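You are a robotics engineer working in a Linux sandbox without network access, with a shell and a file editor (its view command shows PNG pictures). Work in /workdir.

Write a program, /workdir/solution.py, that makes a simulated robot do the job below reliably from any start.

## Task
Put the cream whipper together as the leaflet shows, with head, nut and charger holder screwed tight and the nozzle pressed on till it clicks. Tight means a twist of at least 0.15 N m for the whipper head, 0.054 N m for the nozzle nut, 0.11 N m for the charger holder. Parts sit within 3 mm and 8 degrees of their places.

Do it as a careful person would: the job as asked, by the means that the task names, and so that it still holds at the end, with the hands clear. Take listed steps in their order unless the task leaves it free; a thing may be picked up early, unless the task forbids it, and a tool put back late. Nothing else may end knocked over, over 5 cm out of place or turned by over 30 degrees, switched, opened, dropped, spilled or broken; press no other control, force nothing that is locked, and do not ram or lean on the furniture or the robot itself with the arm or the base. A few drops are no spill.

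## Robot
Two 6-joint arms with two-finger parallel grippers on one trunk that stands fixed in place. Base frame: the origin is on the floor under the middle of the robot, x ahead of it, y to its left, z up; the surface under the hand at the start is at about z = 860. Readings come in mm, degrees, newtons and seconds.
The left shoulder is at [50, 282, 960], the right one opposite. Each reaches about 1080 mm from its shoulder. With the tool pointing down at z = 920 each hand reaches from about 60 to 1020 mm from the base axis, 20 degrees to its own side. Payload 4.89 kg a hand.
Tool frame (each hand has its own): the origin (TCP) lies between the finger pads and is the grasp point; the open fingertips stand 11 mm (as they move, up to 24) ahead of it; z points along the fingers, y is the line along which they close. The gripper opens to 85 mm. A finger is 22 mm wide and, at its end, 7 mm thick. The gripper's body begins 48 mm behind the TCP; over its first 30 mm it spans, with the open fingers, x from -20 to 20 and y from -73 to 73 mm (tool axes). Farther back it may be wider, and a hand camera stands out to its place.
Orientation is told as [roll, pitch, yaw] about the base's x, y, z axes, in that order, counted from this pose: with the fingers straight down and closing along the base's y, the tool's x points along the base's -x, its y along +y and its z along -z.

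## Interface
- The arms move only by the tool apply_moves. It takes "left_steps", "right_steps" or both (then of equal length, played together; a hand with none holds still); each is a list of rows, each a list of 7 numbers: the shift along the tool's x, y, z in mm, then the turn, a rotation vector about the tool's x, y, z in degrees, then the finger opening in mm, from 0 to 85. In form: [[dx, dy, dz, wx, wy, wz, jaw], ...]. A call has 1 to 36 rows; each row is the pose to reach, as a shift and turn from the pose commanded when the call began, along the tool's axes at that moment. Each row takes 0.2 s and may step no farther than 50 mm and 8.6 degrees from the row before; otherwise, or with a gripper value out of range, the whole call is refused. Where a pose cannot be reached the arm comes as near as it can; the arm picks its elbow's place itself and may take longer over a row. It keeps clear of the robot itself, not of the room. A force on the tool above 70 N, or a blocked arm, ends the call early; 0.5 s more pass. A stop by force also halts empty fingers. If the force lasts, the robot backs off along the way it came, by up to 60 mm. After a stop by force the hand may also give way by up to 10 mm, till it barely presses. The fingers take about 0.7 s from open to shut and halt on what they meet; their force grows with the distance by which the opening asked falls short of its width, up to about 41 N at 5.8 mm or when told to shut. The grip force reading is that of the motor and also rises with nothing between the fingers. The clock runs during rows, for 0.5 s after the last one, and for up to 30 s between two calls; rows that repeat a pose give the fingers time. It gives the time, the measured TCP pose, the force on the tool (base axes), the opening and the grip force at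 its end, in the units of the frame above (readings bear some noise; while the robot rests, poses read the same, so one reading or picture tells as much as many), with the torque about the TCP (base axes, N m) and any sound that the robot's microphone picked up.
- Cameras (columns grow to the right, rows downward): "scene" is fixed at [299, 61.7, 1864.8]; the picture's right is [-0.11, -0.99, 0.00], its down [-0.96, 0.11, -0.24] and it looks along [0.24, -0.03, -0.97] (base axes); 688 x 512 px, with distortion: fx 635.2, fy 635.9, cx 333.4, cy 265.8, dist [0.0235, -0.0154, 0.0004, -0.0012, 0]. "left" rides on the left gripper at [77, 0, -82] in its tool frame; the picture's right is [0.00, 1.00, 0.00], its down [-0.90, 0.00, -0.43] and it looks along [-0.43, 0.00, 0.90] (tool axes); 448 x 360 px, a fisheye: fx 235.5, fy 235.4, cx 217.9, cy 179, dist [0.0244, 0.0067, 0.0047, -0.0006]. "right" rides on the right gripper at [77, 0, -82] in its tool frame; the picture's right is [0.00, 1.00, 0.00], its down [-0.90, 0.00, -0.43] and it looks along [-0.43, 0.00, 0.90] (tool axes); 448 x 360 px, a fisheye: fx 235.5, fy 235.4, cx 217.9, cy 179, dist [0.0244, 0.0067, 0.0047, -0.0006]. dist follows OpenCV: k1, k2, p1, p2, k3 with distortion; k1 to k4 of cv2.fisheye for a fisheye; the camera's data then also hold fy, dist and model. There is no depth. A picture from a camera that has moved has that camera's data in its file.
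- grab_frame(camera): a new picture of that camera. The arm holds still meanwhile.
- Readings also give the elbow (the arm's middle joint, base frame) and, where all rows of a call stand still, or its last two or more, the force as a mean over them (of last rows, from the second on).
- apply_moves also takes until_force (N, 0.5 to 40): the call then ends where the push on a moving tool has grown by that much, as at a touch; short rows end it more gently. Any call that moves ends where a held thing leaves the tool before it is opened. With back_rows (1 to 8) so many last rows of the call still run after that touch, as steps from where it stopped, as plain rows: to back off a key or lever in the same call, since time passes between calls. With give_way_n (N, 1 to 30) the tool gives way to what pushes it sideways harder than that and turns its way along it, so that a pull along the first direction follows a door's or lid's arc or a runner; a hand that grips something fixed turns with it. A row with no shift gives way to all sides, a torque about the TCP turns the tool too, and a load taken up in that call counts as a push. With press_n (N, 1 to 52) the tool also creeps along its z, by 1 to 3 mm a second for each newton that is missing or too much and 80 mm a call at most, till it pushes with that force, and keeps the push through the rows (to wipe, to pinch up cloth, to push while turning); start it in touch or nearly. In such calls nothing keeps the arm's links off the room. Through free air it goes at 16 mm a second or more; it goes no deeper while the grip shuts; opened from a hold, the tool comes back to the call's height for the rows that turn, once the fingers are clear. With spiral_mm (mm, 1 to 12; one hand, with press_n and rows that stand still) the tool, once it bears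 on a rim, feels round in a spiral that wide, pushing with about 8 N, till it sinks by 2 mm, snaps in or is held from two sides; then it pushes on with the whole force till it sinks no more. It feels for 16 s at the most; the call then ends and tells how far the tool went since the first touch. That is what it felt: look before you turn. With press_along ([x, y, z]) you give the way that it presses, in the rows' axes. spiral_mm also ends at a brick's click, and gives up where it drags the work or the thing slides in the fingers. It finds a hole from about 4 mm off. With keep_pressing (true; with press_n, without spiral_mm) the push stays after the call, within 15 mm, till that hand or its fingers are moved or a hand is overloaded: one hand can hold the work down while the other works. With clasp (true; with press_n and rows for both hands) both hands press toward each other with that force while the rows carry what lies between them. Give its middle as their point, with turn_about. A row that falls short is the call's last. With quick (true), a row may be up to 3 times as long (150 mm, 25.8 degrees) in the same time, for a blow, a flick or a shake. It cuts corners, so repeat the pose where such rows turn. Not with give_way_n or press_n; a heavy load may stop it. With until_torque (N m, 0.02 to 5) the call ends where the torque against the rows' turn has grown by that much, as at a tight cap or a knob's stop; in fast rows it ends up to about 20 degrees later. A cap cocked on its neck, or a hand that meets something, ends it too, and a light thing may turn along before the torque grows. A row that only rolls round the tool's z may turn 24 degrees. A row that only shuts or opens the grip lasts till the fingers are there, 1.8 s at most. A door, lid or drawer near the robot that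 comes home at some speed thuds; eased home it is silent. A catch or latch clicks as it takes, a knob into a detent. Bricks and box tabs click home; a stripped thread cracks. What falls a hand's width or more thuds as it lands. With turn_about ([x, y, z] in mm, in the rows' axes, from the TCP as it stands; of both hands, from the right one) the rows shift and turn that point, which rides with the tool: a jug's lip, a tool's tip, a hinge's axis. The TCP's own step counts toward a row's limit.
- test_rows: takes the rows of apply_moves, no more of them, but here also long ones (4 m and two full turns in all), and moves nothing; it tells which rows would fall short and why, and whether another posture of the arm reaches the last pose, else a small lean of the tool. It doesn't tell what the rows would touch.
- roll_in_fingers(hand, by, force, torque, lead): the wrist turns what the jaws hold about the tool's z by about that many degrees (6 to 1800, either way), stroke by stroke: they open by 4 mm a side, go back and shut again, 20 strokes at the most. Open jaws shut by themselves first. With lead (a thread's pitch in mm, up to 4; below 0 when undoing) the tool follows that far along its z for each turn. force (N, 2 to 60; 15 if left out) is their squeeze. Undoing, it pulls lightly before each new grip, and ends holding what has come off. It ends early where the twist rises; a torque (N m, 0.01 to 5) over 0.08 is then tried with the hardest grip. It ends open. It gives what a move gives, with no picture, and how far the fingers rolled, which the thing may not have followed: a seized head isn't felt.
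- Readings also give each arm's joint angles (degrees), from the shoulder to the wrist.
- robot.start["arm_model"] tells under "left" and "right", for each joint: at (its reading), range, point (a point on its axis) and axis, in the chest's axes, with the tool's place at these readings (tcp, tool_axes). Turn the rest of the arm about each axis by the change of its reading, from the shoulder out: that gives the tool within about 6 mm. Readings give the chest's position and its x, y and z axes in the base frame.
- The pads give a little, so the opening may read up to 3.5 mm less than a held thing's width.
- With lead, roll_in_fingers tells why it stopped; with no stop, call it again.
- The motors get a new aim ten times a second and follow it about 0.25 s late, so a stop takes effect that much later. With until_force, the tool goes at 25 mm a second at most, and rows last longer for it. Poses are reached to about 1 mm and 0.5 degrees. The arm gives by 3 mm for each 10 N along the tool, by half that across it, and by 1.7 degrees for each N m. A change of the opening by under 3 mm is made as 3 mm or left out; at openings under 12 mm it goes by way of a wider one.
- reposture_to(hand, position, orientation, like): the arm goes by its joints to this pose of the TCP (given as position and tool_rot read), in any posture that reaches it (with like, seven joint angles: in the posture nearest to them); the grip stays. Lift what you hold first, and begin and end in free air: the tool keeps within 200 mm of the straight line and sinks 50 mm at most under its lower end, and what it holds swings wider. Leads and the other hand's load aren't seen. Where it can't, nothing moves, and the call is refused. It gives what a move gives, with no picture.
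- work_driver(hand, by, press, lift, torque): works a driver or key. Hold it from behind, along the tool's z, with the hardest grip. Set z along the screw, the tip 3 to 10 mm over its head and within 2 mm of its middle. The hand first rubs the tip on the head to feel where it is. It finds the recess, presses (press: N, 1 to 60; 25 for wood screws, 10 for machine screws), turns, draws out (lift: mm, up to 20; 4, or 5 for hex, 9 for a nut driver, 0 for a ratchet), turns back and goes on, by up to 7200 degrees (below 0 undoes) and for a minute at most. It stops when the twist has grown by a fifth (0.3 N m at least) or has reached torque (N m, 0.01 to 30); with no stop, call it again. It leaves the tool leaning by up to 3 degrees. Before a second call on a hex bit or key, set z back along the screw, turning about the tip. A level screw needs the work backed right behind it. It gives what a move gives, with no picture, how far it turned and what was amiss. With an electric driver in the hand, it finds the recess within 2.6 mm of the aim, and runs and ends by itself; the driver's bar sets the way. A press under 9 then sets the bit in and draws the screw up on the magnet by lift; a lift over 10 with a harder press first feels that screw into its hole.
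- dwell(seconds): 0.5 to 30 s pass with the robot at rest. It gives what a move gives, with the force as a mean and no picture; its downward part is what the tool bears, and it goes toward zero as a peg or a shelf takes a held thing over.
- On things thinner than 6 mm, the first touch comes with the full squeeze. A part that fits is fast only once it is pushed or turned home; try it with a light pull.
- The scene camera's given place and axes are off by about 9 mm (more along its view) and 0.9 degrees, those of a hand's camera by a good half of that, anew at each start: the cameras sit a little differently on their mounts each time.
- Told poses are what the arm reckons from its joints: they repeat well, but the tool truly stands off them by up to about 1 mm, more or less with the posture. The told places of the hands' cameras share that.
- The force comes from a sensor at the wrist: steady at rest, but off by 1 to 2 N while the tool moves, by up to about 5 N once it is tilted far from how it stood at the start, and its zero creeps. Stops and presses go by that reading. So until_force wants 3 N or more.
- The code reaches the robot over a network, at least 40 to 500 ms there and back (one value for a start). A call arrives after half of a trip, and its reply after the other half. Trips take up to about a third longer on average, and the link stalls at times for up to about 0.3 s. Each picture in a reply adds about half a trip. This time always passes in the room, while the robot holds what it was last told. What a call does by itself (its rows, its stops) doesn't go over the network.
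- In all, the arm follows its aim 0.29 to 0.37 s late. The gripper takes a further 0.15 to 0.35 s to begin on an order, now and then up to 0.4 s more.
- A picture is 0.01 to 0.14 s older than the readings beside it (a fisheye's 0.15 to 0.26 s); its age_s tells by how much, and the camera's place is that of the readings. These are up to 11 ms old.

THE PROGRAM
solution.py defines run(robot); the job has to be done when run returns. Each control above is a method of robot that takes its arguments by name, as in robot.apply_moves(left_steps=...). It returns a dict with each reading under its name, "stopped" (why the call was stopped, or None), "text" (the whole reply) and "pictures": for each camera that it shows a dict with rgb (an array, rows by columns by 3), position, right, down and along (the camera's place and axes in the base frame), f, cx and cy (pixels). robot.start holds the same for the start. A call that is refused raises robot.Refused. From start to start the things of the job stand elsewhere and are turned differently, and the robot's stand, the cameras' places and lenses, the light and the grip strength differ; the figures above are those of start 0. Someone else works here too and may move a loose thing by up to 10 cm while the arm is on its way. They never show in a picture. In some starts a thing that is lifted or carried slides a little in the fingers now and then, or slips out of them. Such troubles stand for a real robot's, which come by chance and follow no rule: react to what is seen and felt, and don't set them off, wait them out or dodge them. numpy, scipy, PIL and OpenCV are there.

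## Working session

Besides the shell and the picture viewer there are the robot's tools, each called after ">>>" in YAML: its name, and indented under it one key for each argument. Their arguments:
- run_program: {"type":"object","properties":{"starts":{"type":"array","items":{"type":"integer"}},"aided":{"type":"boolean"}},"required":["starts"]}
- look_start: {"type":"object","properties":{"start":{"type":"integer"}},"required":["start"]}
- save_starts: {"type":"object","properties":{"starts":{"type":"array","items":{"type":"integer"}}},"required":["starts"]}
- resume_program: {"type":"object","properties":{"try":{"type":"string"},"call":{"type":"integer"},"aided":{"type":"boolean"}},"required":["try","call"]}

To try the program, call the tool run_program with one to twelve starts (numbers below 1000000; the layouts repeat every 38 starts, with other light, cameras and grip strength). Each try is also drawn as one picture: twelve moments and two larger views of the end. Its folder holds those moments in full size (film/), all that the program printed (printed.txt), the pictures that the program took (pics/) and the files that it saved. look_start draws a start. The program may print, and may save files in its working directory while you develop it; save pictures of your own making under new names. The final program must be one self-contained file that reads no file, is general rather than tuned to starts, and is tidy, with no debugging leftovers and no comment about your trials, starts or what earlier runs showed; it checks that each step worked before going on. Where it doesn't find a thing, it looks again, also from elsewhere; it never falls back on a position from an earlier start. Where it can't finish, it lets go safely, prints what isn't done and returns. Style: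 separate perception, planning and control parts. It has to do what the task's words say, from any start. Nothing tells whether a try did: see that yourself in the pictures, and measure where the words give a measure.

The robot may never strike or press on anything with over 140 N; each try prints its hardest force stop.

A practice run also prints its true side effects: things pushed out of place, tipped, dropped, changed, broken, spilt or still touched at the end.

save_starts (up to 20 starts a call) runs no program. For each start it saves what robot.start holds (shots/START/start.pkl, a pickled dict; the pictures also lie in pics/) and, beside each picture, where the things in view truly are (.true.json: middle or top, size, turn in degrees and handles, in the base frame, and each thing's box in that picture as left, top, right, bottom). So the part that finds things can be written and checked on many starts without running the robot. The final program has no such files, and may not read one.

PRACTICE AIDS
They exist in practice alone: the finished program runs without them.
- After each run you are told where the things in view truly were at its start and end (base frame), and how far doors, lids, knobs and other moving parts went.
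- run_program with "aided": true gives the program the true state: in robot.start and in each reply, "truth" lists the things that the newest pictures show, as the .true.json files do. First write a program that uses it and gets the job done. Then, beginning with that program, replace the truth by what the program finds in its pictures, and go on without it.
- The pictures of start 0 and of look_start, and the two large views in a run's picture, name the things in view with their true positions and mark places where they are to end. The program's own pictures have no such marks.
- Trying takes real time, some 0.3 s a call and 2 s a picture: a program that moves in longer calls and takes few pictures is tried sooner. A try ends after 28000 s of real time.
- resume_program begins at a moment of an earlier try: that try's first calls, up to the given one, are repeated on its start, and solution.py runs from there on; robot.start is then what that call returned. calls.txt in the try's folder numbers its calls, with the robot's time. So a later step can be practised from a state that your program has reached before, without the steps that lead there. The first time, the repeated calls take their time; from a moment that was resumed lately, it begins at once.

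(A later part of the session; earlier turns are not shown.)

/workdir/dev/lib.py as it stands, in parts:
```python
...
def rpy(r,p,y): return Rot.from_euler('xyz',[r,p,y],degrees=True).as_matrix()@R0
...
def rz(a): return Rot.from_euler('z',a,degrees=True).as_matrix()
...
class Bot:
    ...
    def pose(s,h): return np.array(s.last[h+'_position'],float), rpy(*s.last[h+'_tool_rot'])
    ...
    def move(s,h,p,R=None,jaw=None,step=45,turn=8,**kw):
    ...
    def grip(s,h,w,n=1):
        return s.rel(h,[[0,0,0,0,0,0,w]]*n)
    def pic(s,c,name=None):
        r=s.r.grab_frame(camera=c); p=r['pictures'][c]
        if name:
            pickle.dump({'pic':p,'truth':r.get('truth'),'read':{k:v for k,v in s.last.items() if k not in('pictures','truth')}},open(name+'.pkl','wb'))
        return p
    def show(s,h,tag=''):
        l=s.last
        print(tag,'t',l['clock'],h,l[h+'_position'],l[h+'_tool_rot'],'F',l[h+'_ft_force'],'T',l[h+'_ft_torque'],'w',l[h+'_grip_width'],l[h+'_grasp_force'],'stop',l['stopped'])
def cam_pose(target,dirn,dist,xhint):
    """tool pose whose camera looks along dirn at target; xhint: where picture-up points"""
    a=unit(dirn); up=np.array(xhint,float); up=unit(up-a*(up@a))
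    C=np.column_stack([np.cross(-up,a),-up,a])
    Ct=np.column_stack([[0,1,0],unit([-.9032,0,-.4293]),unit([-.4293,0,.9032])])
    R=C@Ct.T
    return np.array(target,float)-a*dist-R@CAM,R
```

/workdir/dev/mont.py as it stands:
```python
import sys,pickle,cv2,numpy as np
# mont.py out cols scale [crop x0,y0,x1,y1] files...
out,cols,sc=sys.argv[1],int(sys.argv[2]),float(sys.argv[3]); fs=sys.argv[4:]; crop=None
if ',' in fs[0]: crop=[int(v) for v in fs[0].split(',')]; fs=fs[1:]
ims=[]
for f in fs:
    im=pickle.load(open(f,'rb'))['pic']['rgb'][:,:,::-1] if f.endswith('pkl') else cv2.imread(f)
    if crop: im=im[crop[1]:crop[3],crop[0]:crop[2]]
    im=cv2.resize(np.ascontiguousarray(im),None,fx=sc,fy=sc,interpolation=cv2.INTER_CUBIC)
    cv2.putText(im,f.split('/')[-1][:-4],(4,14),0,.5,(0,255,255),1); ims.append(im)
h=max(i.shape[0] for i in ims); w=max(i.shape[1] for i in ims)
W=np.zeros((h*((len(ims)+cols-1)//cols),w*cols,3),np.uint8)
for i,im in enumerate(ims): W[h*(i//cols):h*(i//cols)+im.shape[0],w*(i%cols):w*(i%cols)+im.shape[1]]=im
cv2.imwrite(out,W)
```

View /workdir/runs/004_start0/film.png

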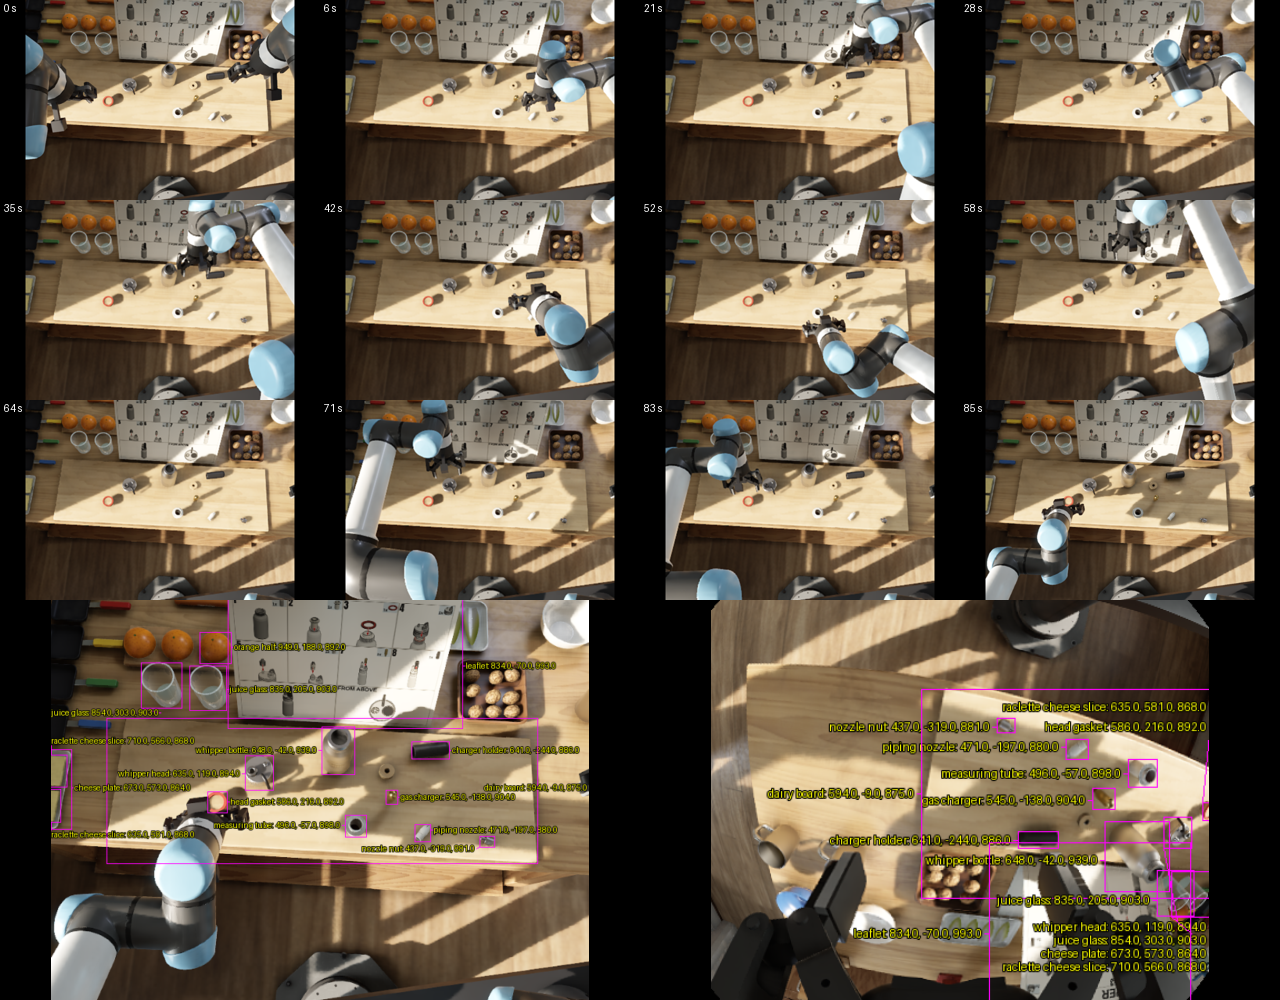

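```bash
cd /workdir
cat > dev/vis.py <<'E'
import numpy as np, cv2, pickle
from scipy.spatial.transform import Rotation as Rot
from scipy.optimize import least_squares
def unit(v): v=np.array(v,float); return v/np.linalg.norm(v,axis=-1,keepdims=True)
class Cam:
    def __init__(s,p,mount=None):
        s.p=p; s.rgb=p['rgb']; s.pos0=np.array(p['position'],float)
        A=np.column_stack([p['right'],p['down'],p['along']]); U,_,V=np.linalg.svd(A); s.A0=U@V
        s.f=np.array([p['f'],p.get('fy',p['f'])]); s.c=np.array([p['cx'],p['cy']]); s.k=np.array(p['dist']); s.fish=p['model']=='fisheye'
        s.set(np.zeros(6) if mount is None else mount)
    def set(s,m):
        s.pos=s.pos0+s.A0@m[:3]; s.A=s.A0@Rot.from_rotvec(m[3:],degrees=True).as_matrix(); return s
    def proj(s,P):
        Q=(np.asarray(P,float)-s.pos)@s.A; k=s.k
        if s.fish:
            r=np.hypot(Q[...,0],Q[...,1])+1e-9; t=np.arctan2(r,Q[...,2]); t2=t*t
            return Q[...,:2]*(t*(1+t2*(k[0]+t2*(k[1]+t2*(k[2]+t2*k[3]))))/r)[...,None]*s.f+s.c
        x=Q[...,0]/Q[...,2]; y=Q[...,1]/Q[...,2]; r2=x*x+y*y; g=1+r2*(k[0]+r2*(k[1]+r2*k[4]))
        return np.stack([x*g+2*k[2]*x*y+k[3]*(r2+2*x*x),y*g+k[2]*(r2+2*y*y)+2*k[3]*x*y],-1)*s.f+s.c
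    def local_rays(s,uv):
        q=(np.asarray(uv,float)-s.c)/s.f; k=s.k
        if s.fish:
            d=np.linalg.norm(q,axis=-1)+1e-9; t=d.copy()
            for _ in range(8): t2=t*t; t=d/(1+t2*(k[0]+t2*(k[1]+t2*(k[2]+t2*k[3]))))
            return np.concatenate([q*(np.sin(t)/d)[...,None],np.cos(t)[...,None]],-1)
        x,y=q[...,0].copy(),q[...,1].copy()
        for _ in range(8):
            r2=x*x+y*y; g=1+r2*(k[0]+r2*(k[1]+r2*k[4]))
            x,y=(q[...,0]-2*k[2]*x*y-k[3]*(r2+2*x*x))/g,(q[...,1]-k[2]*(r2+2*y*y)-2*k[3]*x*y)/g
        return unit(np.stack([x,y,np.ones_like(x)],-1))
    def rays(s,uv): return s.local_rays(uv)@s.A.T
    def onz(s,uv,z):
        d=s.rays(uv); return s.pos+d*((z-s.pos[2])/d[...,2])[...,None]
def load(f): return pickle.load(open(f,'rb'))
E
cat > solution.py <<'E'
import sys; sys.path.insert(0,'/workdir/dev')
from lib import *
def run(robot):
    b=Bot(robot)
    b.move('left',[450,450,1250])
    def shot(h,name):
        b.last=robot.dwell(seconds=.6); b.pic(h,name)
    def ring(h,name,c,dz,yaws,tilt=0,back=0):
        for y in yaws:
            R=rpy(0,-tilt,y); p=np.array(c,float)+[0,0,dz]-rz(y)@[back,0,0]
            q=b.pose(h)[0]
            if y==yaws[0]: b.move(h,[q[0],q[1],1100]); b.move(h,[p[0],p[1],1100],R)
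            b.move(h,p,R); shot(h,f'{name}_{dz}_{y}_{tilt}')
    ring('right','tube',[496,-57,924],45,[-90,0,90])
    ring('right','tube',[496,-57,924],25,[0],tilt=45,back=20)
    ring('right','nut',[437,-319,891],30,[-120,-40,40,120])
    ring('right','nozzle',[471,-197,888],65,[-120,-20])
    ring('right','nozzle',[471,-197,888],30,[-20])
    ring('right','holder',[641,-244,900],35,[-90,0,90])
    ring('right','bottle',[648,-42,1007],35,[-90,0,90])
    ring('right','bottle',[648,-42,1007],25,[0],tilt=45,back=20)
    q=b.pose('right')[0]; b.move('right',[q[0],q[1],1150]); b.move('right',[450,-400,1200],rpy(0,0,0))
    ring('left','gasket',[586,216,894],35,[-120,-40,40,120])
    ring('left','gasket',[586,216,894],150,[-60,60])
    ring('left','head',[635,119,916],30,[-90,0,90])
    ring('left','head',[635,119,916],25,[-70,-20],tilt=50,back=20)
    q=b.pose('left')[0]; b.move('left',[q[0],q[1],1150]); b.move('left',[500,250,1200],rpy(0,0,0))
    p,R=cam_pose(b.pose('left')[0]+[0,0,50],[0.2,1,0],260,[0,0,1])
    b.move('right',p,R); shot('right','hand_side'); b.grip('left',30,4); shot('right','hand_side30')
    b.move('left',[500,250,1200],rpy(0,0,-80),jaw=85); shot('right','hand_front')
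    for w in (66,44,20,0):
        b.grip('left',w,4); shot('right',f'hand_front{w}'); b.show('left')
E
```

```text
(no output)
```

>>> run_program:
  starts: [0]
  aided: true

```text
start 0: the program ran to its end; ended at 193 s after 137 calls; force stops 0; side effects: none; picture: runs/005_start0/film.png
truly, at the start (base frame, mm): whipper bottle middle [648.0, -42.0, 939.0], turned -42.0 degrees; measuring tube middle [496.0, -57.0, 898.0], turned -6.0 degrees; head gasket middle [586.0, 216.0, 892.0], turned -101.0 degrees; gas charger middle [545.0, -138.0, 904.0], turned -82.0 degrees; whipper head middle [635.0, 119.0, 894.0], turned 113.0 degrees; nozzle nut middle [454.0, -238.0, 881.0], turned 27.0 degrees; piping nozzle middle [469.0, -198.0, 880.0], turned 129.0 degrees; charger holder middle [636.0, -244.0, 886.0], turned -3.0 degrees; walnut middle [716.0, -358.0, 879.0], turned 132.0 degrees; walnut middle [712.0, -397.0, 880.0], turned 86.0 degrees; dairy board middle [594.0, -9.0, 875.0], turned -101.0 degrees; walnut middle [707.0, -436.0, 880.0], turned 101.0 degrees; walnut middle [767.0, -363.0, 880.0], turned 111.0 degrees
truly, at the end (base frame, mm): whipper bottle middle [648.0, -42.0, 939.0], turned -42.0 degrees; measuring tube middle [496.0, -57.0, 898.0], turned -6.0 degrees; head gasket middle [586.0, 216.0, 892.0], turned -101.0 degrees; gas charger middle [545.0, -138.0, 904.0], turned -82.0 degrees; whipper head middle [635.0, 119.0, 894.0], turned 113.0 degrees; nozzle nut middle [454.0, -238.0, 881.0], turned 27.0 degrees; piping nozzle middle [469.0, -198.0, 880.0], turned 129.0 degrees; charger holder middle [636.0, -244.0, 886.0], turned -3.0 degrees; dairy board middle [594.0, -9.0, 875.0], turned -101.0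 degrees
truly, parts that move: fondue fork drawer slides from 0 (shut) to 361 (open) mm: 0 at the start, 0 to 0 on the way, 0 at the end; linen drawer slides from 0 (shut) to 361 (open) mm: 0 at the start, 0 to 0 on the way, 0 at the end
  move right err [-17.3 -59.3   0.1] 60.1 None
  move right err [-17.3 -57.9 145.3] 60.3 None
  move right err [-16.9 -57.  145.2] 159.7 None
  move right err [-16.9 -56.1   0.2] 159.7 None
  move right err [-16.8 -54.8 181.1] 159.2 None
  move right err [-1.866e+02 -6.800e+00  1.000e-01] 89.2 None
  move right err [-185.7   -6.   164.4] 88.7 None
  move right err [-185.4   -4.9  164.2] 178.7 None
  move right err [1.2 1.4 1. ] 0.1 None
  move right err [ -3.2 -86.5  -0.1] 80.1 None
  move right err [ -3.7 -84.2  56.8] 79.6 None
  move right err [ -3.4 -83.   56.8] 169.6 None
  move right err [-1.4  0.9 -0.5] 0.7 None
  move left err [0.4 1.6 0. ] 131.9 None
  move left err [ 0.5  3.  56.3] 131.4 None
  move right err [ -4.  -99.2  -4.8] 27.9 None
 t 182.4 left [499.8, 249.9, 1199.1] [0.1, -0.1, -79.8] F [-0.2, -0.6, -0.4] T [0.1, -0.01, -0.02] w 66.0 0.0 stop None
 t 185.8 left [499.8, 249.9, 1199.1] [0.1, -0.1, -79.8] F [0.1, -0.8, -0.3] T [0.12, 0.03, -0.02] w 43.9 0.1 stop None
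 t 189.3 left [499.8, 249.9, 1199.1] [0.1, -0.1, -79.8] F [0.1, -0.9, -0.4] T [0.14, 0.02, -0.02] w 20.0 0.1 stop None
 t 193.1 left [499.8, 249.9, 1199.1] [0.1, -0.1, -79.8] F [-0.1, -0.7, -0.6] T [0.11, 0.0, -0.02] w 0.0 32.7 stop None
```

```bash
cd /workdir && R=runs/005_start0; python3 dev/mont.py dev/a.jpg 3 1.4 $R/hand_side.pkl $R/hand_side30.pkl $R/hand_front.pkl $R/hand_front66.pkl $R/hand_front20.pkl $R/hand_front0.pkl
```

```text
(no output)
```

View /workdir/dev/a.jpg

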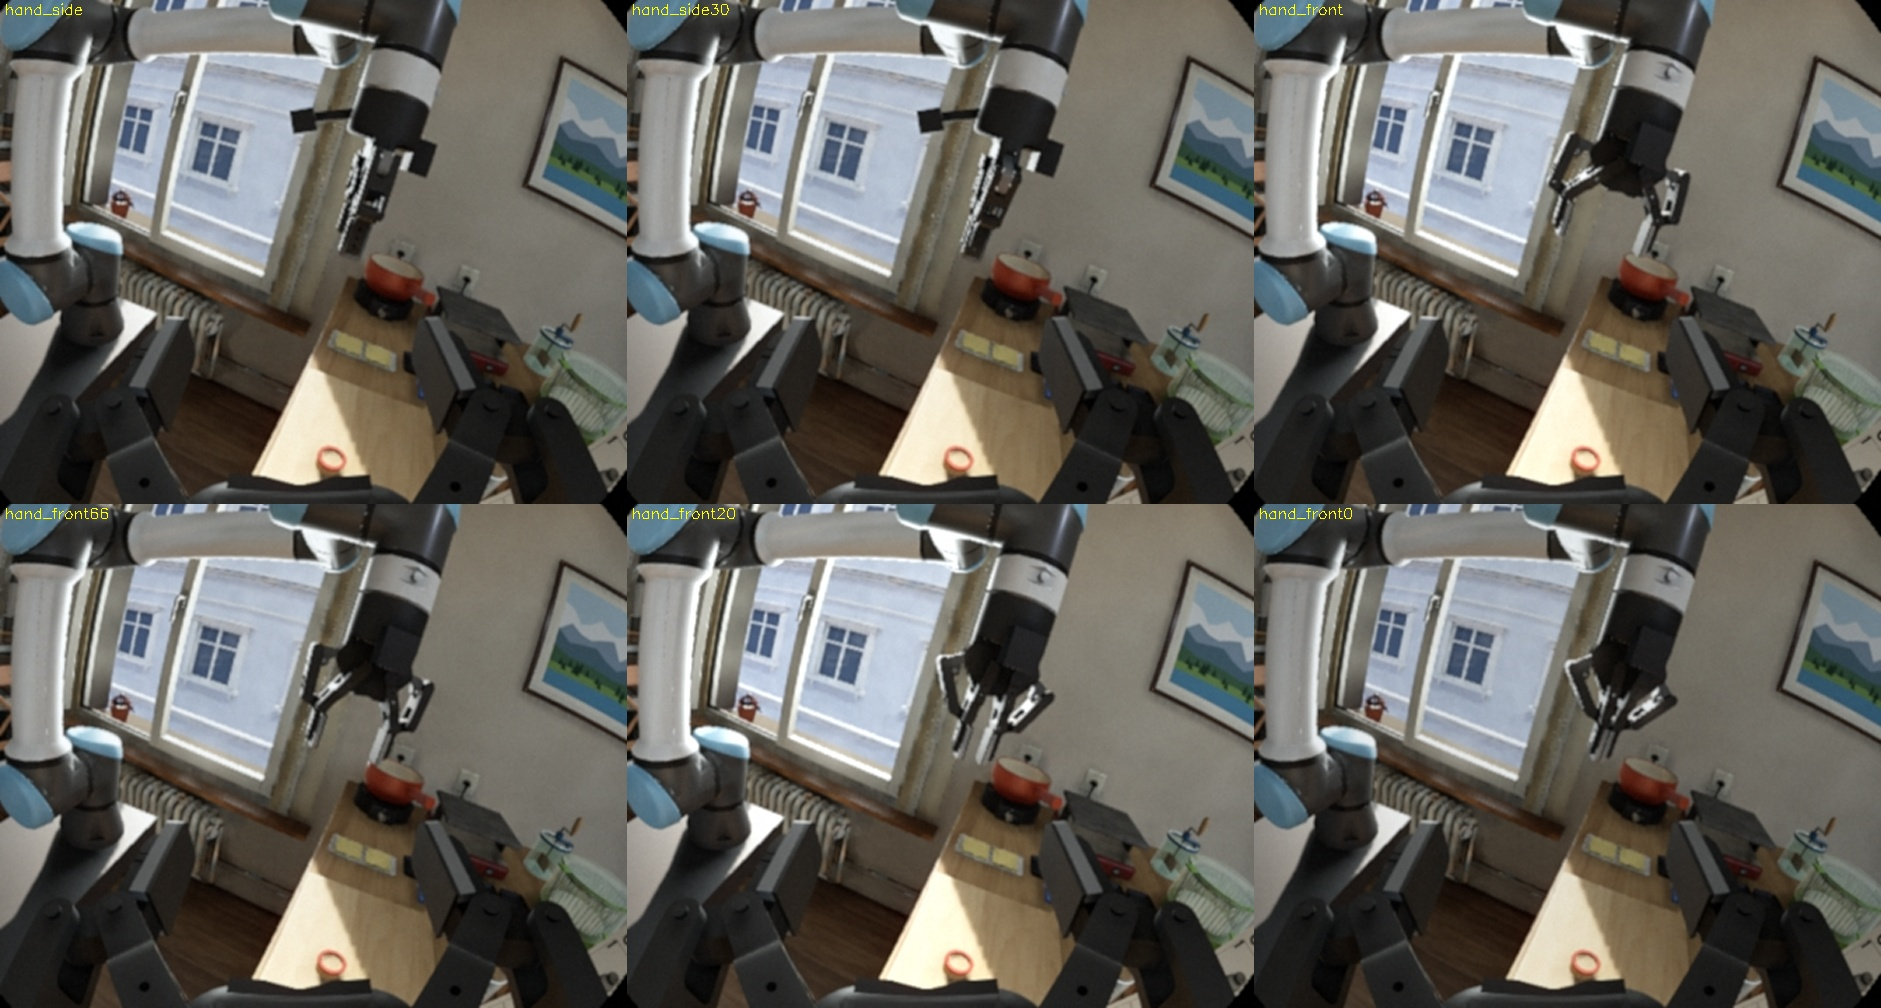

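```bash
cd /workdir
cat > dev/edge.py <<'E'
from vis import *
# a shape: list of lathes (offset xy, outer profile [(r,z)], bore [(r,z0,z1)]) + creases [(offset,r,z)] + rods
class Shape:
    def __init__(s,lathes,rings,sides=None):
        s.lathes=lathes; s.rings=rings
    def inside(s,Q,m=0.35):
        out=np.zeros(Q.shape[:-1],bool)
        for off,prof,bore in s.lathes:
            prof=np.array(prof,float); r=np.hypot(Q[...,0]-off[0],Q[...,1]-off[1]); z=Q[...,2]
            ins=(z>prof[0,1]+m)&(z<prof[-1,1]-m)&(r<np.minimum(np.interp(z-m,prof[:,1],prof[:,0]),np.interp(z+m,prof[:,1],prof[:,0]))-m)
            if bore: ins&=~((r<bore[0]+m)&(z>bore[1]-m)&(z<bore[2]+m))
            out|=ins
        return out
    def edges(s,eye,step=2.0):
        P=[];T=[];I=[]
        for i,(off,r,z) in enumerate(s.rings):
            n=max(10,int(2*np.pi*r/step)); a=np.arange(n)*2*np.pi/n
            P.append(np.column_stack([off[0]+r*np.cos(a),off[1]+r*np.sin(a),np.full(n,z)])); T.append(np.column_stack([-np.sin(a),np.cos(a),0*a])); I+= [i]*n
        k=100
        for off,prof,bore in s.lathes:
            e=eye-[off[0],off[1],0]; d=np.hypot(e[0],e[1]); b=np.arctan2(e[1],e[0])
            for (r0,z0),(r1,z1) in zip(prof[:-1],prof[1:]):
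                k+=1
                if z1-z0<1: continue
                c=(r0+(r1-r0)/(z1-z0)*(e[2]-z0))/max(d,1e-6)
                if abs(c)>=1: continue
                n=max(1,int(np.hypot(z1-z0,r1-r0)/step)); t=(np.arange(n)+.5)/n
                for a in (b+np.arccos(c),b-np.arccos(c)):
                    A=np.array([off[0]+r0*np.cos(a),off[1]+r0*np.sin(a),z0]); B=np.array([off[0]+r1*np.cos(a),off[1]+r1*np.sin(a),z1])
                    P.append(A+t[:,None]*(B-A)); T.append(np.tile(unit(B-A),(n,1))); I+=[k]*n
        P=np.vstack(P); T=np.vstack(T); I=np.array(I)
        D=unit(eye-P); ts=np.concatenate([np.arange(.8,8,.8),np.arange(8,90,1.5)])
        vis=~s.inside(P[:,None]+D[:,None]*ts[None,:,None]).any(1)
        return P[vis],T[vis],I[vis]
O=(0,0)
def bottle(ro=22,ri=16.5,zs=108,zn=120): return Shape([(O,[(31,0),(31,zs),(ro,zn),(ro,135)],(ri,3,140))],[(O,ro,135),(O,ri,135),(O,31,0)])
def tube(rb=14,rf=21.5,z0=42,z1=44,rc=14,ri=10): return Shape([(O,[(rb,0),(rb,z0),(rf,z0+.01),(rf,z1),(rc,z1+.01),(rc,52)],(ri,-1,53))],[(O,rb,0),(O,rf,z0),(O,rf,z1),(O,rc,52),(O,ri,52)])
def gasket(ro=22,ri=15.5): return Shape([(O,[(ro,0),(ro,4)],(ri,-1,5))],[(O,ro,0),(O,ro,4),(O,ri,4),(O,ri,0)])
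def head(r=28.5,zt=30,xb=-14,rb=10,zb=42,rh=5,xs=17,rs=3.5,zs=40):
    return Shape([(O,[(29,0),(29,zt-3),(r,zt)],None),((xb,0),[(rb,zt),(rb,zb)],(rh,zt,zb+1)),((xs,0),[(rs,zt),(rs,zs)],None)],[(O,29,0),(O,r,zt),((xb,0),rb,zb),((xb,0),rh,zb),((xb,0),rb,zt),((xs,0),rs,zs),((xs,0),rs,zt)])
def draw(cam,shape,p,R=np.eye(3),sc=6,half=None,col=(0,255,0)):
    P,T,I=shape.edges(R.T@(cam.pos-p)); uv=cam.proj(P@R.T+p); c=(uv.min(0)+uv.max(0))/2; half=half or (uv.max(0)-uv.min(0)).max()/2*1.25+4
    S=420; sc=S/2/half; M=np.array([[sc,0,S/2-c[0]*sc],[0,sc,S/2-c[1]*sc]])
    im=cv2.warpAffine(np.ascontiguousarray(cam.rgb[:,:,::-1]),M,(S,S),flags=cv2.INTER_CUBIC)
    for q in uv: cv2.circle(im,tuple(int(v*16) for v in (q-c)*sc+S/2),16,col,-1,cv2.LINE_AA,4)
    return im
def mont(ims,cols,out):
    ims=ims+[ims[0]*0]*(-len(ims)%cols); cv2.imwrite(out,np.vstack([np.hstack(ims[i:i+cols]) for i in range(0,len(ims),cols)]))
E
cat > dev/ba.py <<'E'
import sys,glob; sys.path.insert(0,'dev')
from vis import *
def calib(files,verbose=True):
    cams=[Cam(load(f)['pic']) for f in files]
    sift=cv2.SIFT_create(contrastThreshold=.02); F=[]
    for c in cams:
        g=cv2.cvtColor(c.rgb,cv2.COLOR_RGB2GRAY); m=np.zeros_like(g); m[10:225,20:-20]=255; m[225:320,150:290]=255
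        k,d=sift.detectAndCompute(g,m); F.append((c.local_rays(np.array([x.pt for x in k])-.25),d))
    M=[]; bf=cv2.BFMatcher()
    for i in range(len(cams)):
        for j in range(i):
            if np.linalg.norm(cams[i].pos-cams[j].pos)<30: continue
            for a,b in bf.knnMatch(F[i][1],F[j][1],k=2):
                if a.distance<.7*b.distance: M.append((i,j,*F[i][0][a.queryIdx],*F[j][0][a.trainIdx]))
    M=np.array(M); I=M[:,0].astype(int); J=M[:,1].astype(int)
    def res(m):
        for c in cams: c.set(m)
        A=np.array([c.A for c in cams]); P=np.array([c.pos for c in cams])
        a=np.einsum('nij,nj->ni',A[I],M[:,2:5]); b=np.einsum('nij,nj->ni',A[J],M[:,5:8]); t=unit(P[I]-P[J])
        na=np.cross(t,a); nb=np.cross(t,b)
        return 235*np.sum(na*b,1)/np.sqrt((na**2).sum(1)+(nb**2).sum(1))
    m=np.zeros(6)
    for sc in (4,1.5,.5):
        r=least_squares(lambda m:res(m),m,loss='cauchy',f_scale=sc); m=r.x
    e=res(m); ok=abs(e)<1.5; C=np.linalg.inv(r.jac.T@r.jac)*e[ok].var()
    if verbose: print(len(M),ok.sum(),e[ok].std().round(2),m.round(2),np.sqrt(np.diag(C)).round(2))
    return m
if __name__=='__main__':
    R='runs/005_start0/'
    g=lambda *n:sum([sorted(glob.glob(R+k+'_*.pkl')) for k in n],[])
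    calib(g('tube','nut','nozzle','holder','bottle')); calib(g('tube','nut')); calib(g('holder','bottle')); calib(g('gasket','head')); calib(g('gasket')); calib(g('head'))
E
python3 dev/ba.py
```

```text
1604 653 0.55 [ 2.27 -3.51 -2.21  0.07 -0.36  0.  ] [0.14 0.23 0.41 0.03 0.02 0.04]
275 103 0.54 [ 5.0000e-01  1.9552e+02 -5.0666e+02 -4.7000e-01  2.5000e-01 -1.1700e+00] [ 0.57 10.56 22.14  0.13  0.08  0.16]
314 158 0.47 [ 3.51 -4.2  -1.99 -0.12 -0.63 -0.08] [0.68 0.59 1.25 0.15 0.12 0.08]
509 124 0.63 [  1.32  -0.19 -11.09  -0.39   0.35   0.52] [0.28 0.67 0.66 0.12 0.09 0.13]
139 27 0.66 [  39.01 -274.95  683.19    2.32  -20.9    41.03] [ 2.33 24.69 55.42  0.18  2.12  4.73]
86 17 0.67 [-16.98 -56.53 -24.33  -5.77   4.63   1.85] [ 8.54 37.09 71.22  0.58  0.52  1.  ]
```

```bash
cd /workdir && cat > dev/fitdims.py <<'E'
import sys,glob; sys.path.insert(0,'dev')
from edge import *
from scipy.ndimage import map_coordinates
def sample(img,uv):
    return cv2.remap(img,uv[...,0].astype(np.float32),uv[...,1].astype(np.float32),cv2.INTER_CUBIC,borderMode=cv2.BORDER_REPLICATE)
def find(cam,uv,n,rng):
    if not hasattr(cam,'img'): cam.img=cv2.GaussianBlur(cam.rgb.astype(np.float32),(0,0),.6)
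    ts=np.arange(-rng-.5,rng+.51,.25); t=np.column_stack([-n[:,1],n[:,0]])
    prof=sum(sample(cam.img,uv[:,None]+n[:,None]*ts[None,:,None]+t[:,None]*o) for o in(-1,0,1))/3
    g=np.linalg.norm(prof[:,4:]-prof[:,:-4],axis=2); tt=ts[2:-2]
    pk=(g[:,1:-1]>=g[:,:-2])&(g[:,1:-1]>g[:,2:]); sc=np.where(pk,np.minimum(g[:,1:-1],40)*np.exp(-.5*(tt[1:-1]/rng*1.2)**2),0); k=sc.argmax(1)+1; r=np.arange(len(uv))
    a,b,c=g[r,k-1],g[r,k],g[r,k+1]; off=tt[k]+.25*.5*(a-c)/np.minimum(a-2*b+c,-1e-6)
    w=np.where(sc.max(1)>0,np.clip((b-4)/20,0,1),0)
    return np.where(w>0,off,0),w
def fit(items,x0,free,rngs=(6,4,3,2,1.5,1.5),prior=None):
    """items: list of (cam, fn(x)->(mount,shape,p,R)); x: dict"""
    x=dict(x0)
    for rng in rngs:
        H=np.zeros((len(free),)*2); g=np.zeros(len(free)); tot=0;cnt=0
        for cam,fn in items:
            m,sh,p,R=fn(x); cam.set(m); eye=R.T@(cam.pos-p); P,T,I=sh.edges(eye)
            uv=cam.proj(P@R.T+p); t=unit(cam.proj((P+T*.1)@R.T+p)-uv); n=np.column_stack([-t[:,1],t[:,0]])
            off,w=find(cam,uv,n,rng); w=w/(1+(off/(rng*.35))**2); w*= (uv[:,1]<235)|(abs(uv[:,0]-218)<70)
            J=np.zeros((len(uv),len(free)))
            for k,name in enumerate(free):
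                y=dict(x); y[name]+=.02; m2,s2,p2,R2=fn(y)
                if np.allclose(m2,m) and np.allclose(p2,p) and np.allclose(R,R2) and s2.lathes==sh.lathes and s2.rings==sh.rings: continue
                cam.set(m2); P2=P
                if s2.lathes!=sh.lathes or s2.rings!=sh.rings:
                    Q,_,I2=s2.edges(eye); P2=P.copy()
                    for i in np.unique(I):
                        if (I2==i).any():
                            A=P[I==i];B=Q[I2==i]; P2[I==i]=B[np.linalg.norm(A[:,None]-B[None],axis=2).argmin(1)]
                    bad=np.linalg.norm(P2-P,axis=1)>.1; P2[bad]=P[bad]
                J[:,k]=((cam.proj(P2@R2.T+p2)-uv)*n).sum(1)/.02; cam.set(m)
            H+=J.T@(J*w[:,None]); g+=J.T@(w*off); tot+=(w*off**2).sum(); cnt+=w.sum()
        lam=np.array([(prior or {}).get(k,.3) for k in free]); d=np.linalg.solve(H+np.diag(lam),g-lam*np.array([x[k]-x0[k] for k in free]))
        for k,v in zip(free,d): x[k]+=v
    print('rms',np.sqrt(tot/cnt).round(2),int(cnt),{k:round(float(x[k]),2) for k in free})
    return x
def M(x): return np.array([x[f'm{i}'] for i in range(6)])
def cams(*pats): return [Cam(load(f)['pic']) for p in pats for f in sorted(glob.glob('runs/'+p+'.pkl'))]
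def seen(cs,p): return [c for c in cs if np.linalg.norm(c.proj(np.array(p,float))-[218,170])<130 and np.linalg.norm(c.pos-p)<330]
def rzm(a): return Rot.from_euler('z',a,degrees=True).as_matrix()
if __name__=='__main__':
    x=dict(zip([f'm{i}' for i in range(6)],[2.27,-3.51,-2.21,.07,-.36,0]),tx=496,ty=-57,bx=648,by=-42,ro=22,ri=16.5,zs=108,zn=120,rb=14,rf=21.5,z0=42,z1=44,rc=14,ti=10)
    ft=lambda x:(M(x),tube(x['rb'],x['rf'],x['z0'],x['z1'],x['rc'],x['ti']),np.array([x['tx'],x['ty'],872]),np.eye(3))
    fb=lambda x:(M(x),bottle(x['ro'],x['ri'],x['zs'],x['zn']),np.array([x['bx'],x['by'],872]),np.eye(3))
    it=[(c,ft) for c in seen(cams('005_start0/tube_*'),[496,-57,915])]+[(c,fb) for c in seen(cams('005_start0/bottle_*'),[648,-42,1000])]
    x=fit(it,x,list(x))
    mont([draw(c.set(f(x)[0]),*f(x)[1:]) for c,f in it],4,'dev/a.jpg')
    x=dict(zip([f'm{i}' for i in range(6)],[0,0,0,0,0,0]),gx=586,gy=216,ro=22,ri=15.5)
    fg=lambda x:(M(x),gasket(x['ro'],x['ri']),np.array([x['gx'],x['gy'],890]),np.eye(3))
    it=[(c,fg) for c in seen(cams('005_start0/gasket_*','005_start0/head_*'),[586,216,892])]
    x=fit(it,x,[k for k in x if k not in('ro','ri')],rngs=(12,10,8,6,4,3)); x=fit(it,x,list(x),rngs=(3,2,2,1.5))
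    x.update(hx=635,hy=119,ha=113,r=28.5,zt=30,xb=14,rb=10,zb=42,rh=5,xs=-17,rs=3.5,zs=40)
    fh=lambda x:(M(x),head(*[x[k] for k in 'r zt xb rb zb rh xs rs zs'.split()]),np.array([x['hx'],x['hy'],872]),rzm(x['ha']))
    ih=[(c,fh) for c in seen(cams('005_start0/head_*'),[635,119,900])]
    x=fit(it+ih,x,list(x),rngs=(4,3,3,2,2,1.5))
    mont([draw(c.set(f(x)[0]),*f(x)[1:]) for c,f in it[:3]+ih],4,'dev/b.jpg')
E
python3 dev/fitdims.py
```

```text
rms 0.36 1085 {'m0': 2.35, 'm1': -2.95, 'm2': -3.55, 'm3': 0.17, 'm4': -0.28, 'm5': -0.17, 'tx': 495.36, 'ty': -56.3, 'bx': 647.72, 'by': -41.83, 'ro': 21.83, 'ri': 15.76, 'zs': 106.52, 'zn': 119.69, 'rb': 14.41, 'rf': 21.58, 'z0': 42.79, 'z1': 43.45, 'rc': 13.82, 'ti': 11.3}
rms 0.6 958 {'m0': 1.02, 'm1': -1.2, 'm2': -9.04, 'm3': -0.44, 'm4': 0.53, 'm5': 0.47, 'gx': 586.04, 'gy': 216.27}
rms 0.35 846 {'m0': 0.74, 'm1': -1.09, 'm2': -8.93, 'm3': -0.43, 'm4': 0.6, 'm5': 0.29, 'gx': 586.09, 'gy': 216.26, 'ro': 21.72, 'ri': 15.89}
rms 0.38 1075 {'m0': 0.79, 'm1': -1.07, 'm2': -9.12, 'm3': -0.41, 'm4': 0.59, 'm5': 0.31, 'gx': 586.08, 'gy': 216.25, 'ro': 21.74, 'ri': 16.01, 'hx': 635.76, 'hy': 118.76, 'ha': 114.31, 'r': 28.88, 'zt': 30.01, 'xb': 15.15, 'rb': 10.62, 'zb': 41.87, 'rh': 5.92, 'xs': -15.72, 'rs': 3.56, 'zs': 40.57}
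```

View /workdir/dev/a.jpg

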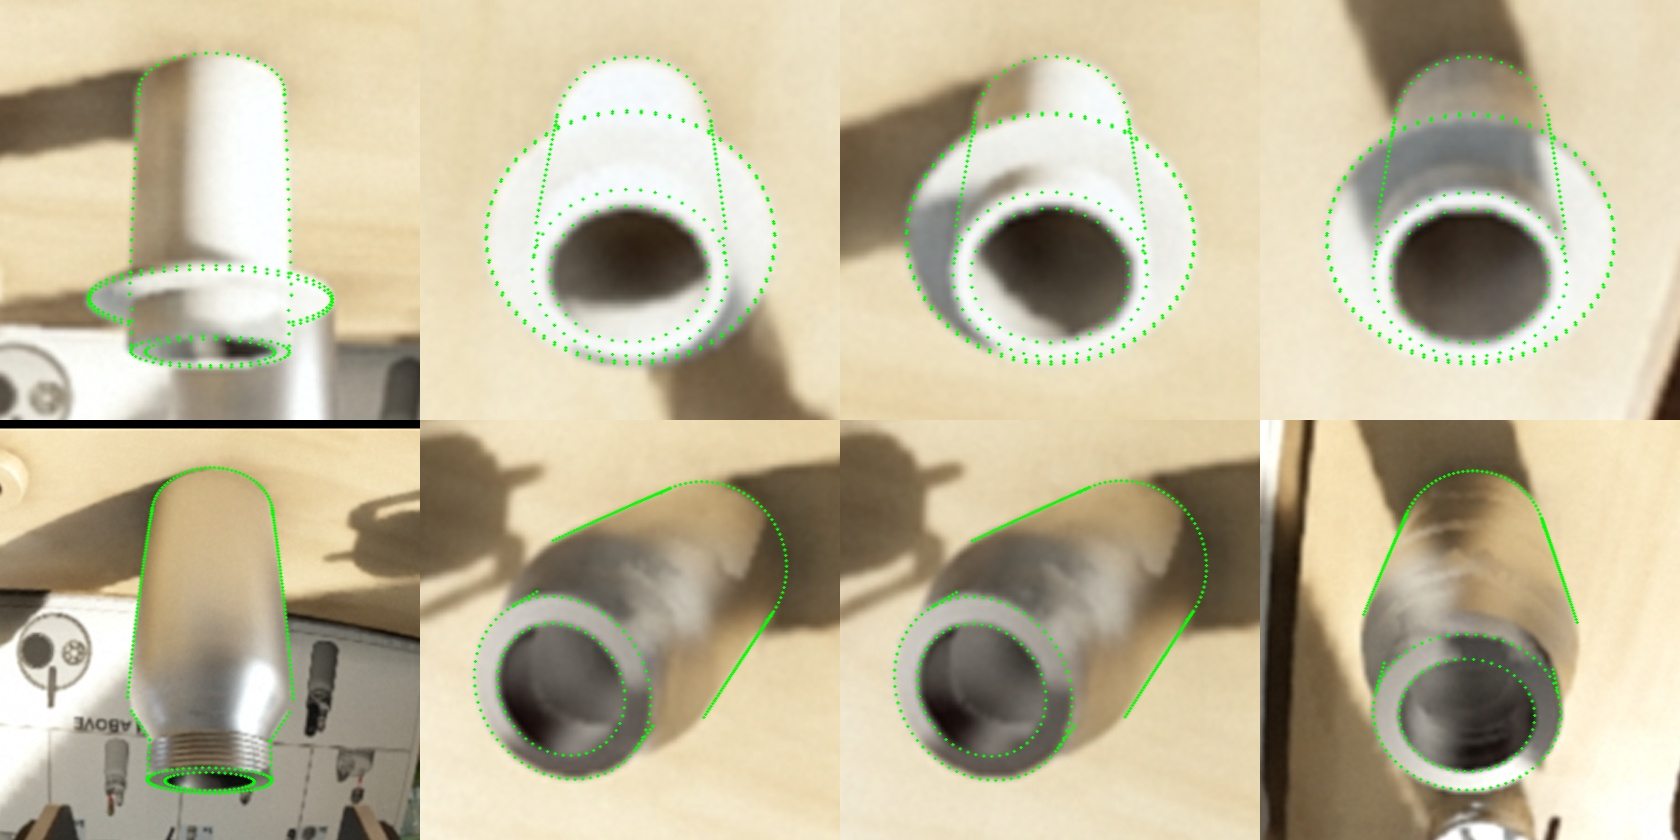

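View /workdir/dev/b.jpg

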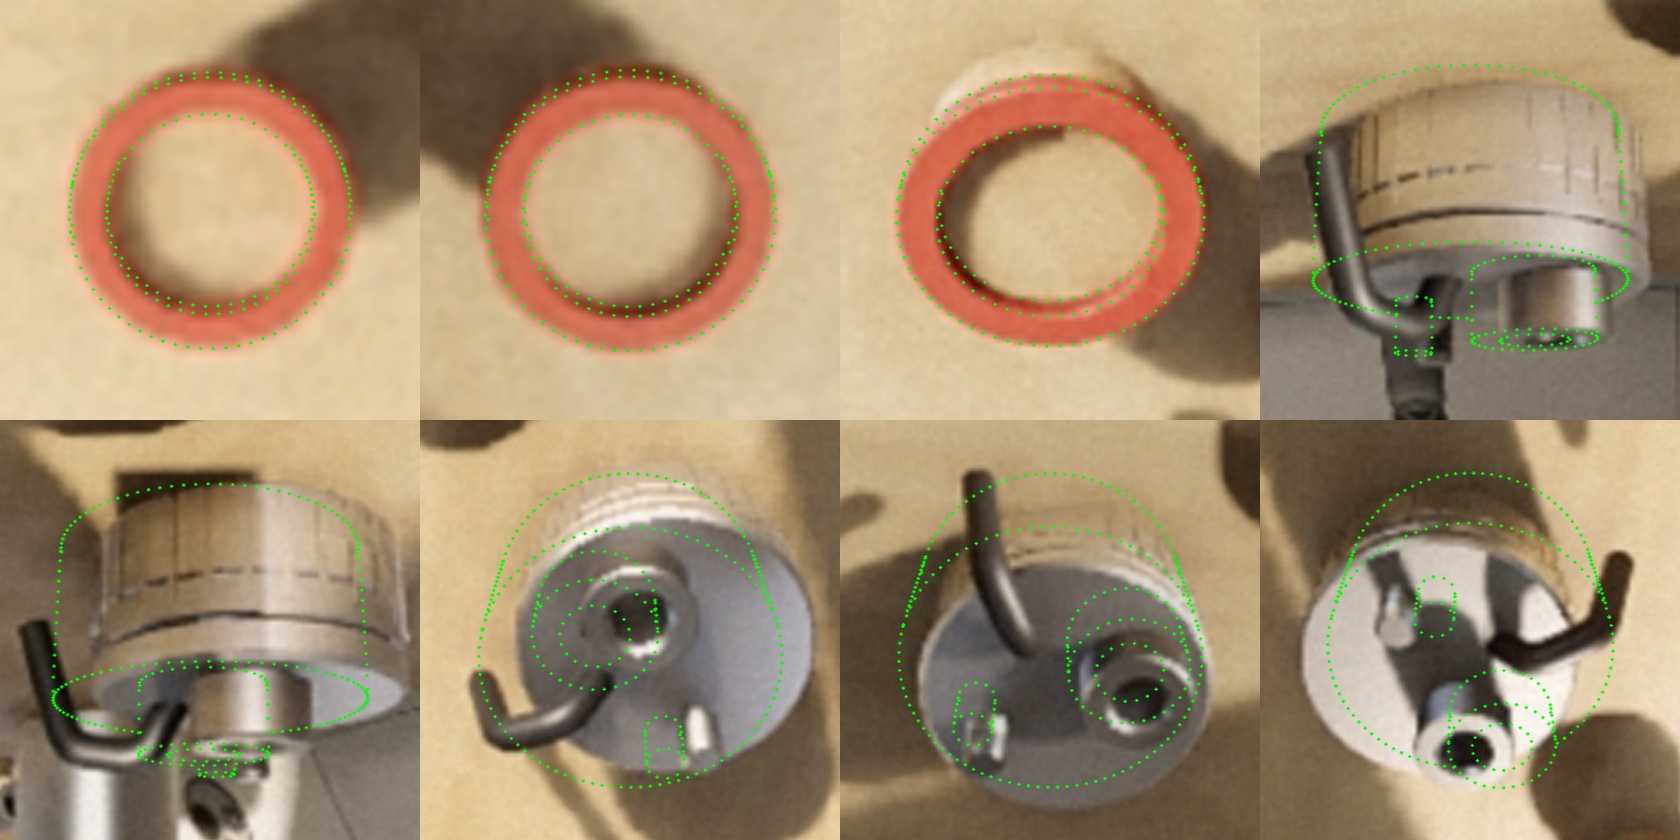

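```bash
cd /workdir && cat > dev/fit2.py <<'E'
import sys; sys.path.insert(0,'dev')
from fitdims import *
def lie(az): # part z along azimuth az
    z=rzm(az)@[1,0,0]; return np.column_stack([[0,0,1],np.cross(z,[0,0,1]),z])
mL=dict(zip([f'm{i}' for i in range(6)],[.79,-1.07,-9.1,-.41,.59,.31])); mR=dict(zip([f'm{i}' for i in range(6)],[2.35,-2.95,-3.55,.17,-.28,-.17]))
x=dict(mL,hx=642.4,hy=122.1,ha=113,r=28,zt=30,xb=15,rb=10.6,zb=42,rh=5,xs=-16,rs=3.5,zs=40)
fh=lambda x:(M(x),head(*[x[k] for k in 'r zt xb rb zb rh xs rs zs'.split()]),np.array([x['hx'],x['hy'],872]),rzm(x['ha']))
ih=[(c,fh) for c in seen(cams('005_start0/head_*'),[635,119,900])]
x=fit(ih,x,list(x)[6:],rngs=(4,3,3,2,2,1.5))
ims=[draw(c.set(f(x)[0]),*f(x)[1:]) for c,f in ih[:4]]
# lever points
def nut(r,h,rs): return Shape([(O,[(r,0),(r,h),(rs,h+.01),(rs,25)],(3.5,-1,12))],[(O,r,0),(O,r,h),(O,rs,25),(O,3.5,0)])
x=dict(mR,px=447,py=-248,pz=881.3,az=53,r=9.3,h=15,rs=4)
fn=lambda x:(M(x),nut(x['r'],x['h'],x['rs']),np.array([x['px'],x['py'],x['pz']]),lie(x['az']))
it=[(c,fn) for c in seen(cams('005_start0/n*','005_start0/tube*'),[454,-238,881]) if np.linalg.norm(c.pos-[454,-238,881])<230]
x['az']=117;x['px']=454+5.7;x['py']=-238-11
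x=fit(it,x,list(x)[6:],rngs=(6,5,4,3,3,2,2,1.5)); ims+=[draw(c.set(f(x)[0]),*f(x)[1:]) for c,f in it[:4]]
def noz(r0,r1,z1,z2,r2): return Shape([(O,[(r0,0),(r0,11),(r1,z1),(r1,z2),(r2,38)],(4,-1,39))],[(O,r0,0),(O,4,0)])
x=dict(mR,px=469-15,py=-198+12,pz=880,az=-39,r0=7.5,r1=8,z1=14,z2=22,r2=3.5)
fn=lambda x:(M(x),noz(*[x[k] for k in 'r0 r1 z1 z2 r2'.split()]),np.array([x['px'],x['py'],x['pz']]),lie(x['az']))
it=[(c,fn) for c in seen(cams('005_start0/n*'),[469,-198,881])]
x['az']=-48;x['px']=469-12.7;x['py']=-198+14
x=fit(it,x,list(x)[6:],rngs=(6,5,4,3,3,2,2,1.5)); ims+=[draw(c.set(f(x)[0]),*f(x)[1:]) for c,f in it[-4:]]
mont(ims,4,'dev/a.jpg')
def hol(r,z1,r2,ri): return Shape([(O,[(r,0),(r,z1),(r2,75)],(ri,-1,70))],[(O,r,0),(O,ri,0),(O,r2,75)])
x=dict(mR,px=638,py=-244+37.5,pz=886.3,az=-93,r=14,z1=70,r2=11,ri=11)
fn=lambda x:(M(x),hol(*[x[k] for k in 'r z1 r2 ri'.split()]),np.array([x['px'],x['py'],x['pz']]),lie(x['az']))
it=[(c,fn) for c in seen(cams('005_start0/holder*'),[636,-244,886])]
x=fit(it,x,list(x)[6:],rngs=(6,5,4,3,3,2,2,1.5)); ims=[draw(c.set(f(x)[0]),*f(x)[1:]) for c,f in it[:2]]
def cha(rn,z1,z2,r): return Shape([(O,[(rn,0),(rn,z1),(r,z2),(r,57),(7,61.6),(3.7,64.3),(.5,65)],None)],[(O,rn,0)])
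x=dict(mR,px=545,py=-138,rn=4,z1=9,z2=18,r=9)
fn=lambda x:(M(x),cha(*[x[k] for k in 'rn z1 z2 r'.split()]),np.array([x['px'],x['py'],872]),np.eye(3))
it=[(c,fn) for c in seen(cams('004_start0/charger*','004_start0/ring1','005_start0/tube_25*'),[545,-138,904])]
x=fit(it,x,list(x)[6:],rngs=(6,5,4,3,3,2,2,1.5)); ims+=[draw(c.set(f(x)[0]),*f(x)[1:]) for c,f in it[:3]]
def ring(r,h,ri): return Shape([(O,[(r,0),(r,h)],(ri,0,30))],[(O,r,0),(O,r,h),(O,ri,h)])
x=dict(mR,px=600,py=-142,r=15,h=14,ri=5)
fn=lambda x:(M(x),ring(x['r'],x['h'],x['ri']),np.array([x['px'],x['py'],872]),np.eye(3))
it=[(c,fn) for c in cams('004_start0/ring*','004_start0/charger1')]
x=fit(it,x,list(x)[6:],rngs=(8,6,5,4,3,3,2,2,1.5)); ims+=[draw(c.set(f(x)[0]),*f(x)[1:]) for c,f in it[:3]]
mont(ims,4,'dev/b.jpg')
E
python3 dev/fit2.py
```

```text
rms 0.43 540 {'hx': 642.58, 'hy': 121.83, 'ha': 113.14, 'r': 27.75, 'zt': 29.95, 'xb': 14.26, 'rb': 10.05, 'zb': 40.67, 'rh': 5.3, 'xs': -16.52, 'rs': 3.06, 'zs': 41.44}
rms 0.5 50 {'px': 458.73, 'py': -246.64, 'pz': 880.0, 'az': 115.96, 'r': 8.95, 'h': 12.63, 'rs': 2.56}
rms 0.34 80 {'px': 457.78, 'py': -182.42, 'pz': 880.16, 'az': -51.9, 'r0': 6.52, 'r1': 8.26, 'z1': 14.26, 'z2': 23.5, 'r2': 3.34}
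rms 0.34 75 {'px': 636.26, 'py': -204.9, 'pz': 884.34, 'az': -91.55, 'r': 14.68, 'z1': 70.79, 'r2': 9.1, 'ri': 11.0}
rms 0.31 159 {'px': 544.76, 'py': -138.13, 'rn': 3.88, 'z1': 10.45, 'z2': 19.58, 'r': 8.74}
rms 0.53 33 {'px': 598.61, 'py': -141.69, 'r': 12.73, 'h': 12.52, 'ri': 5.9}
```

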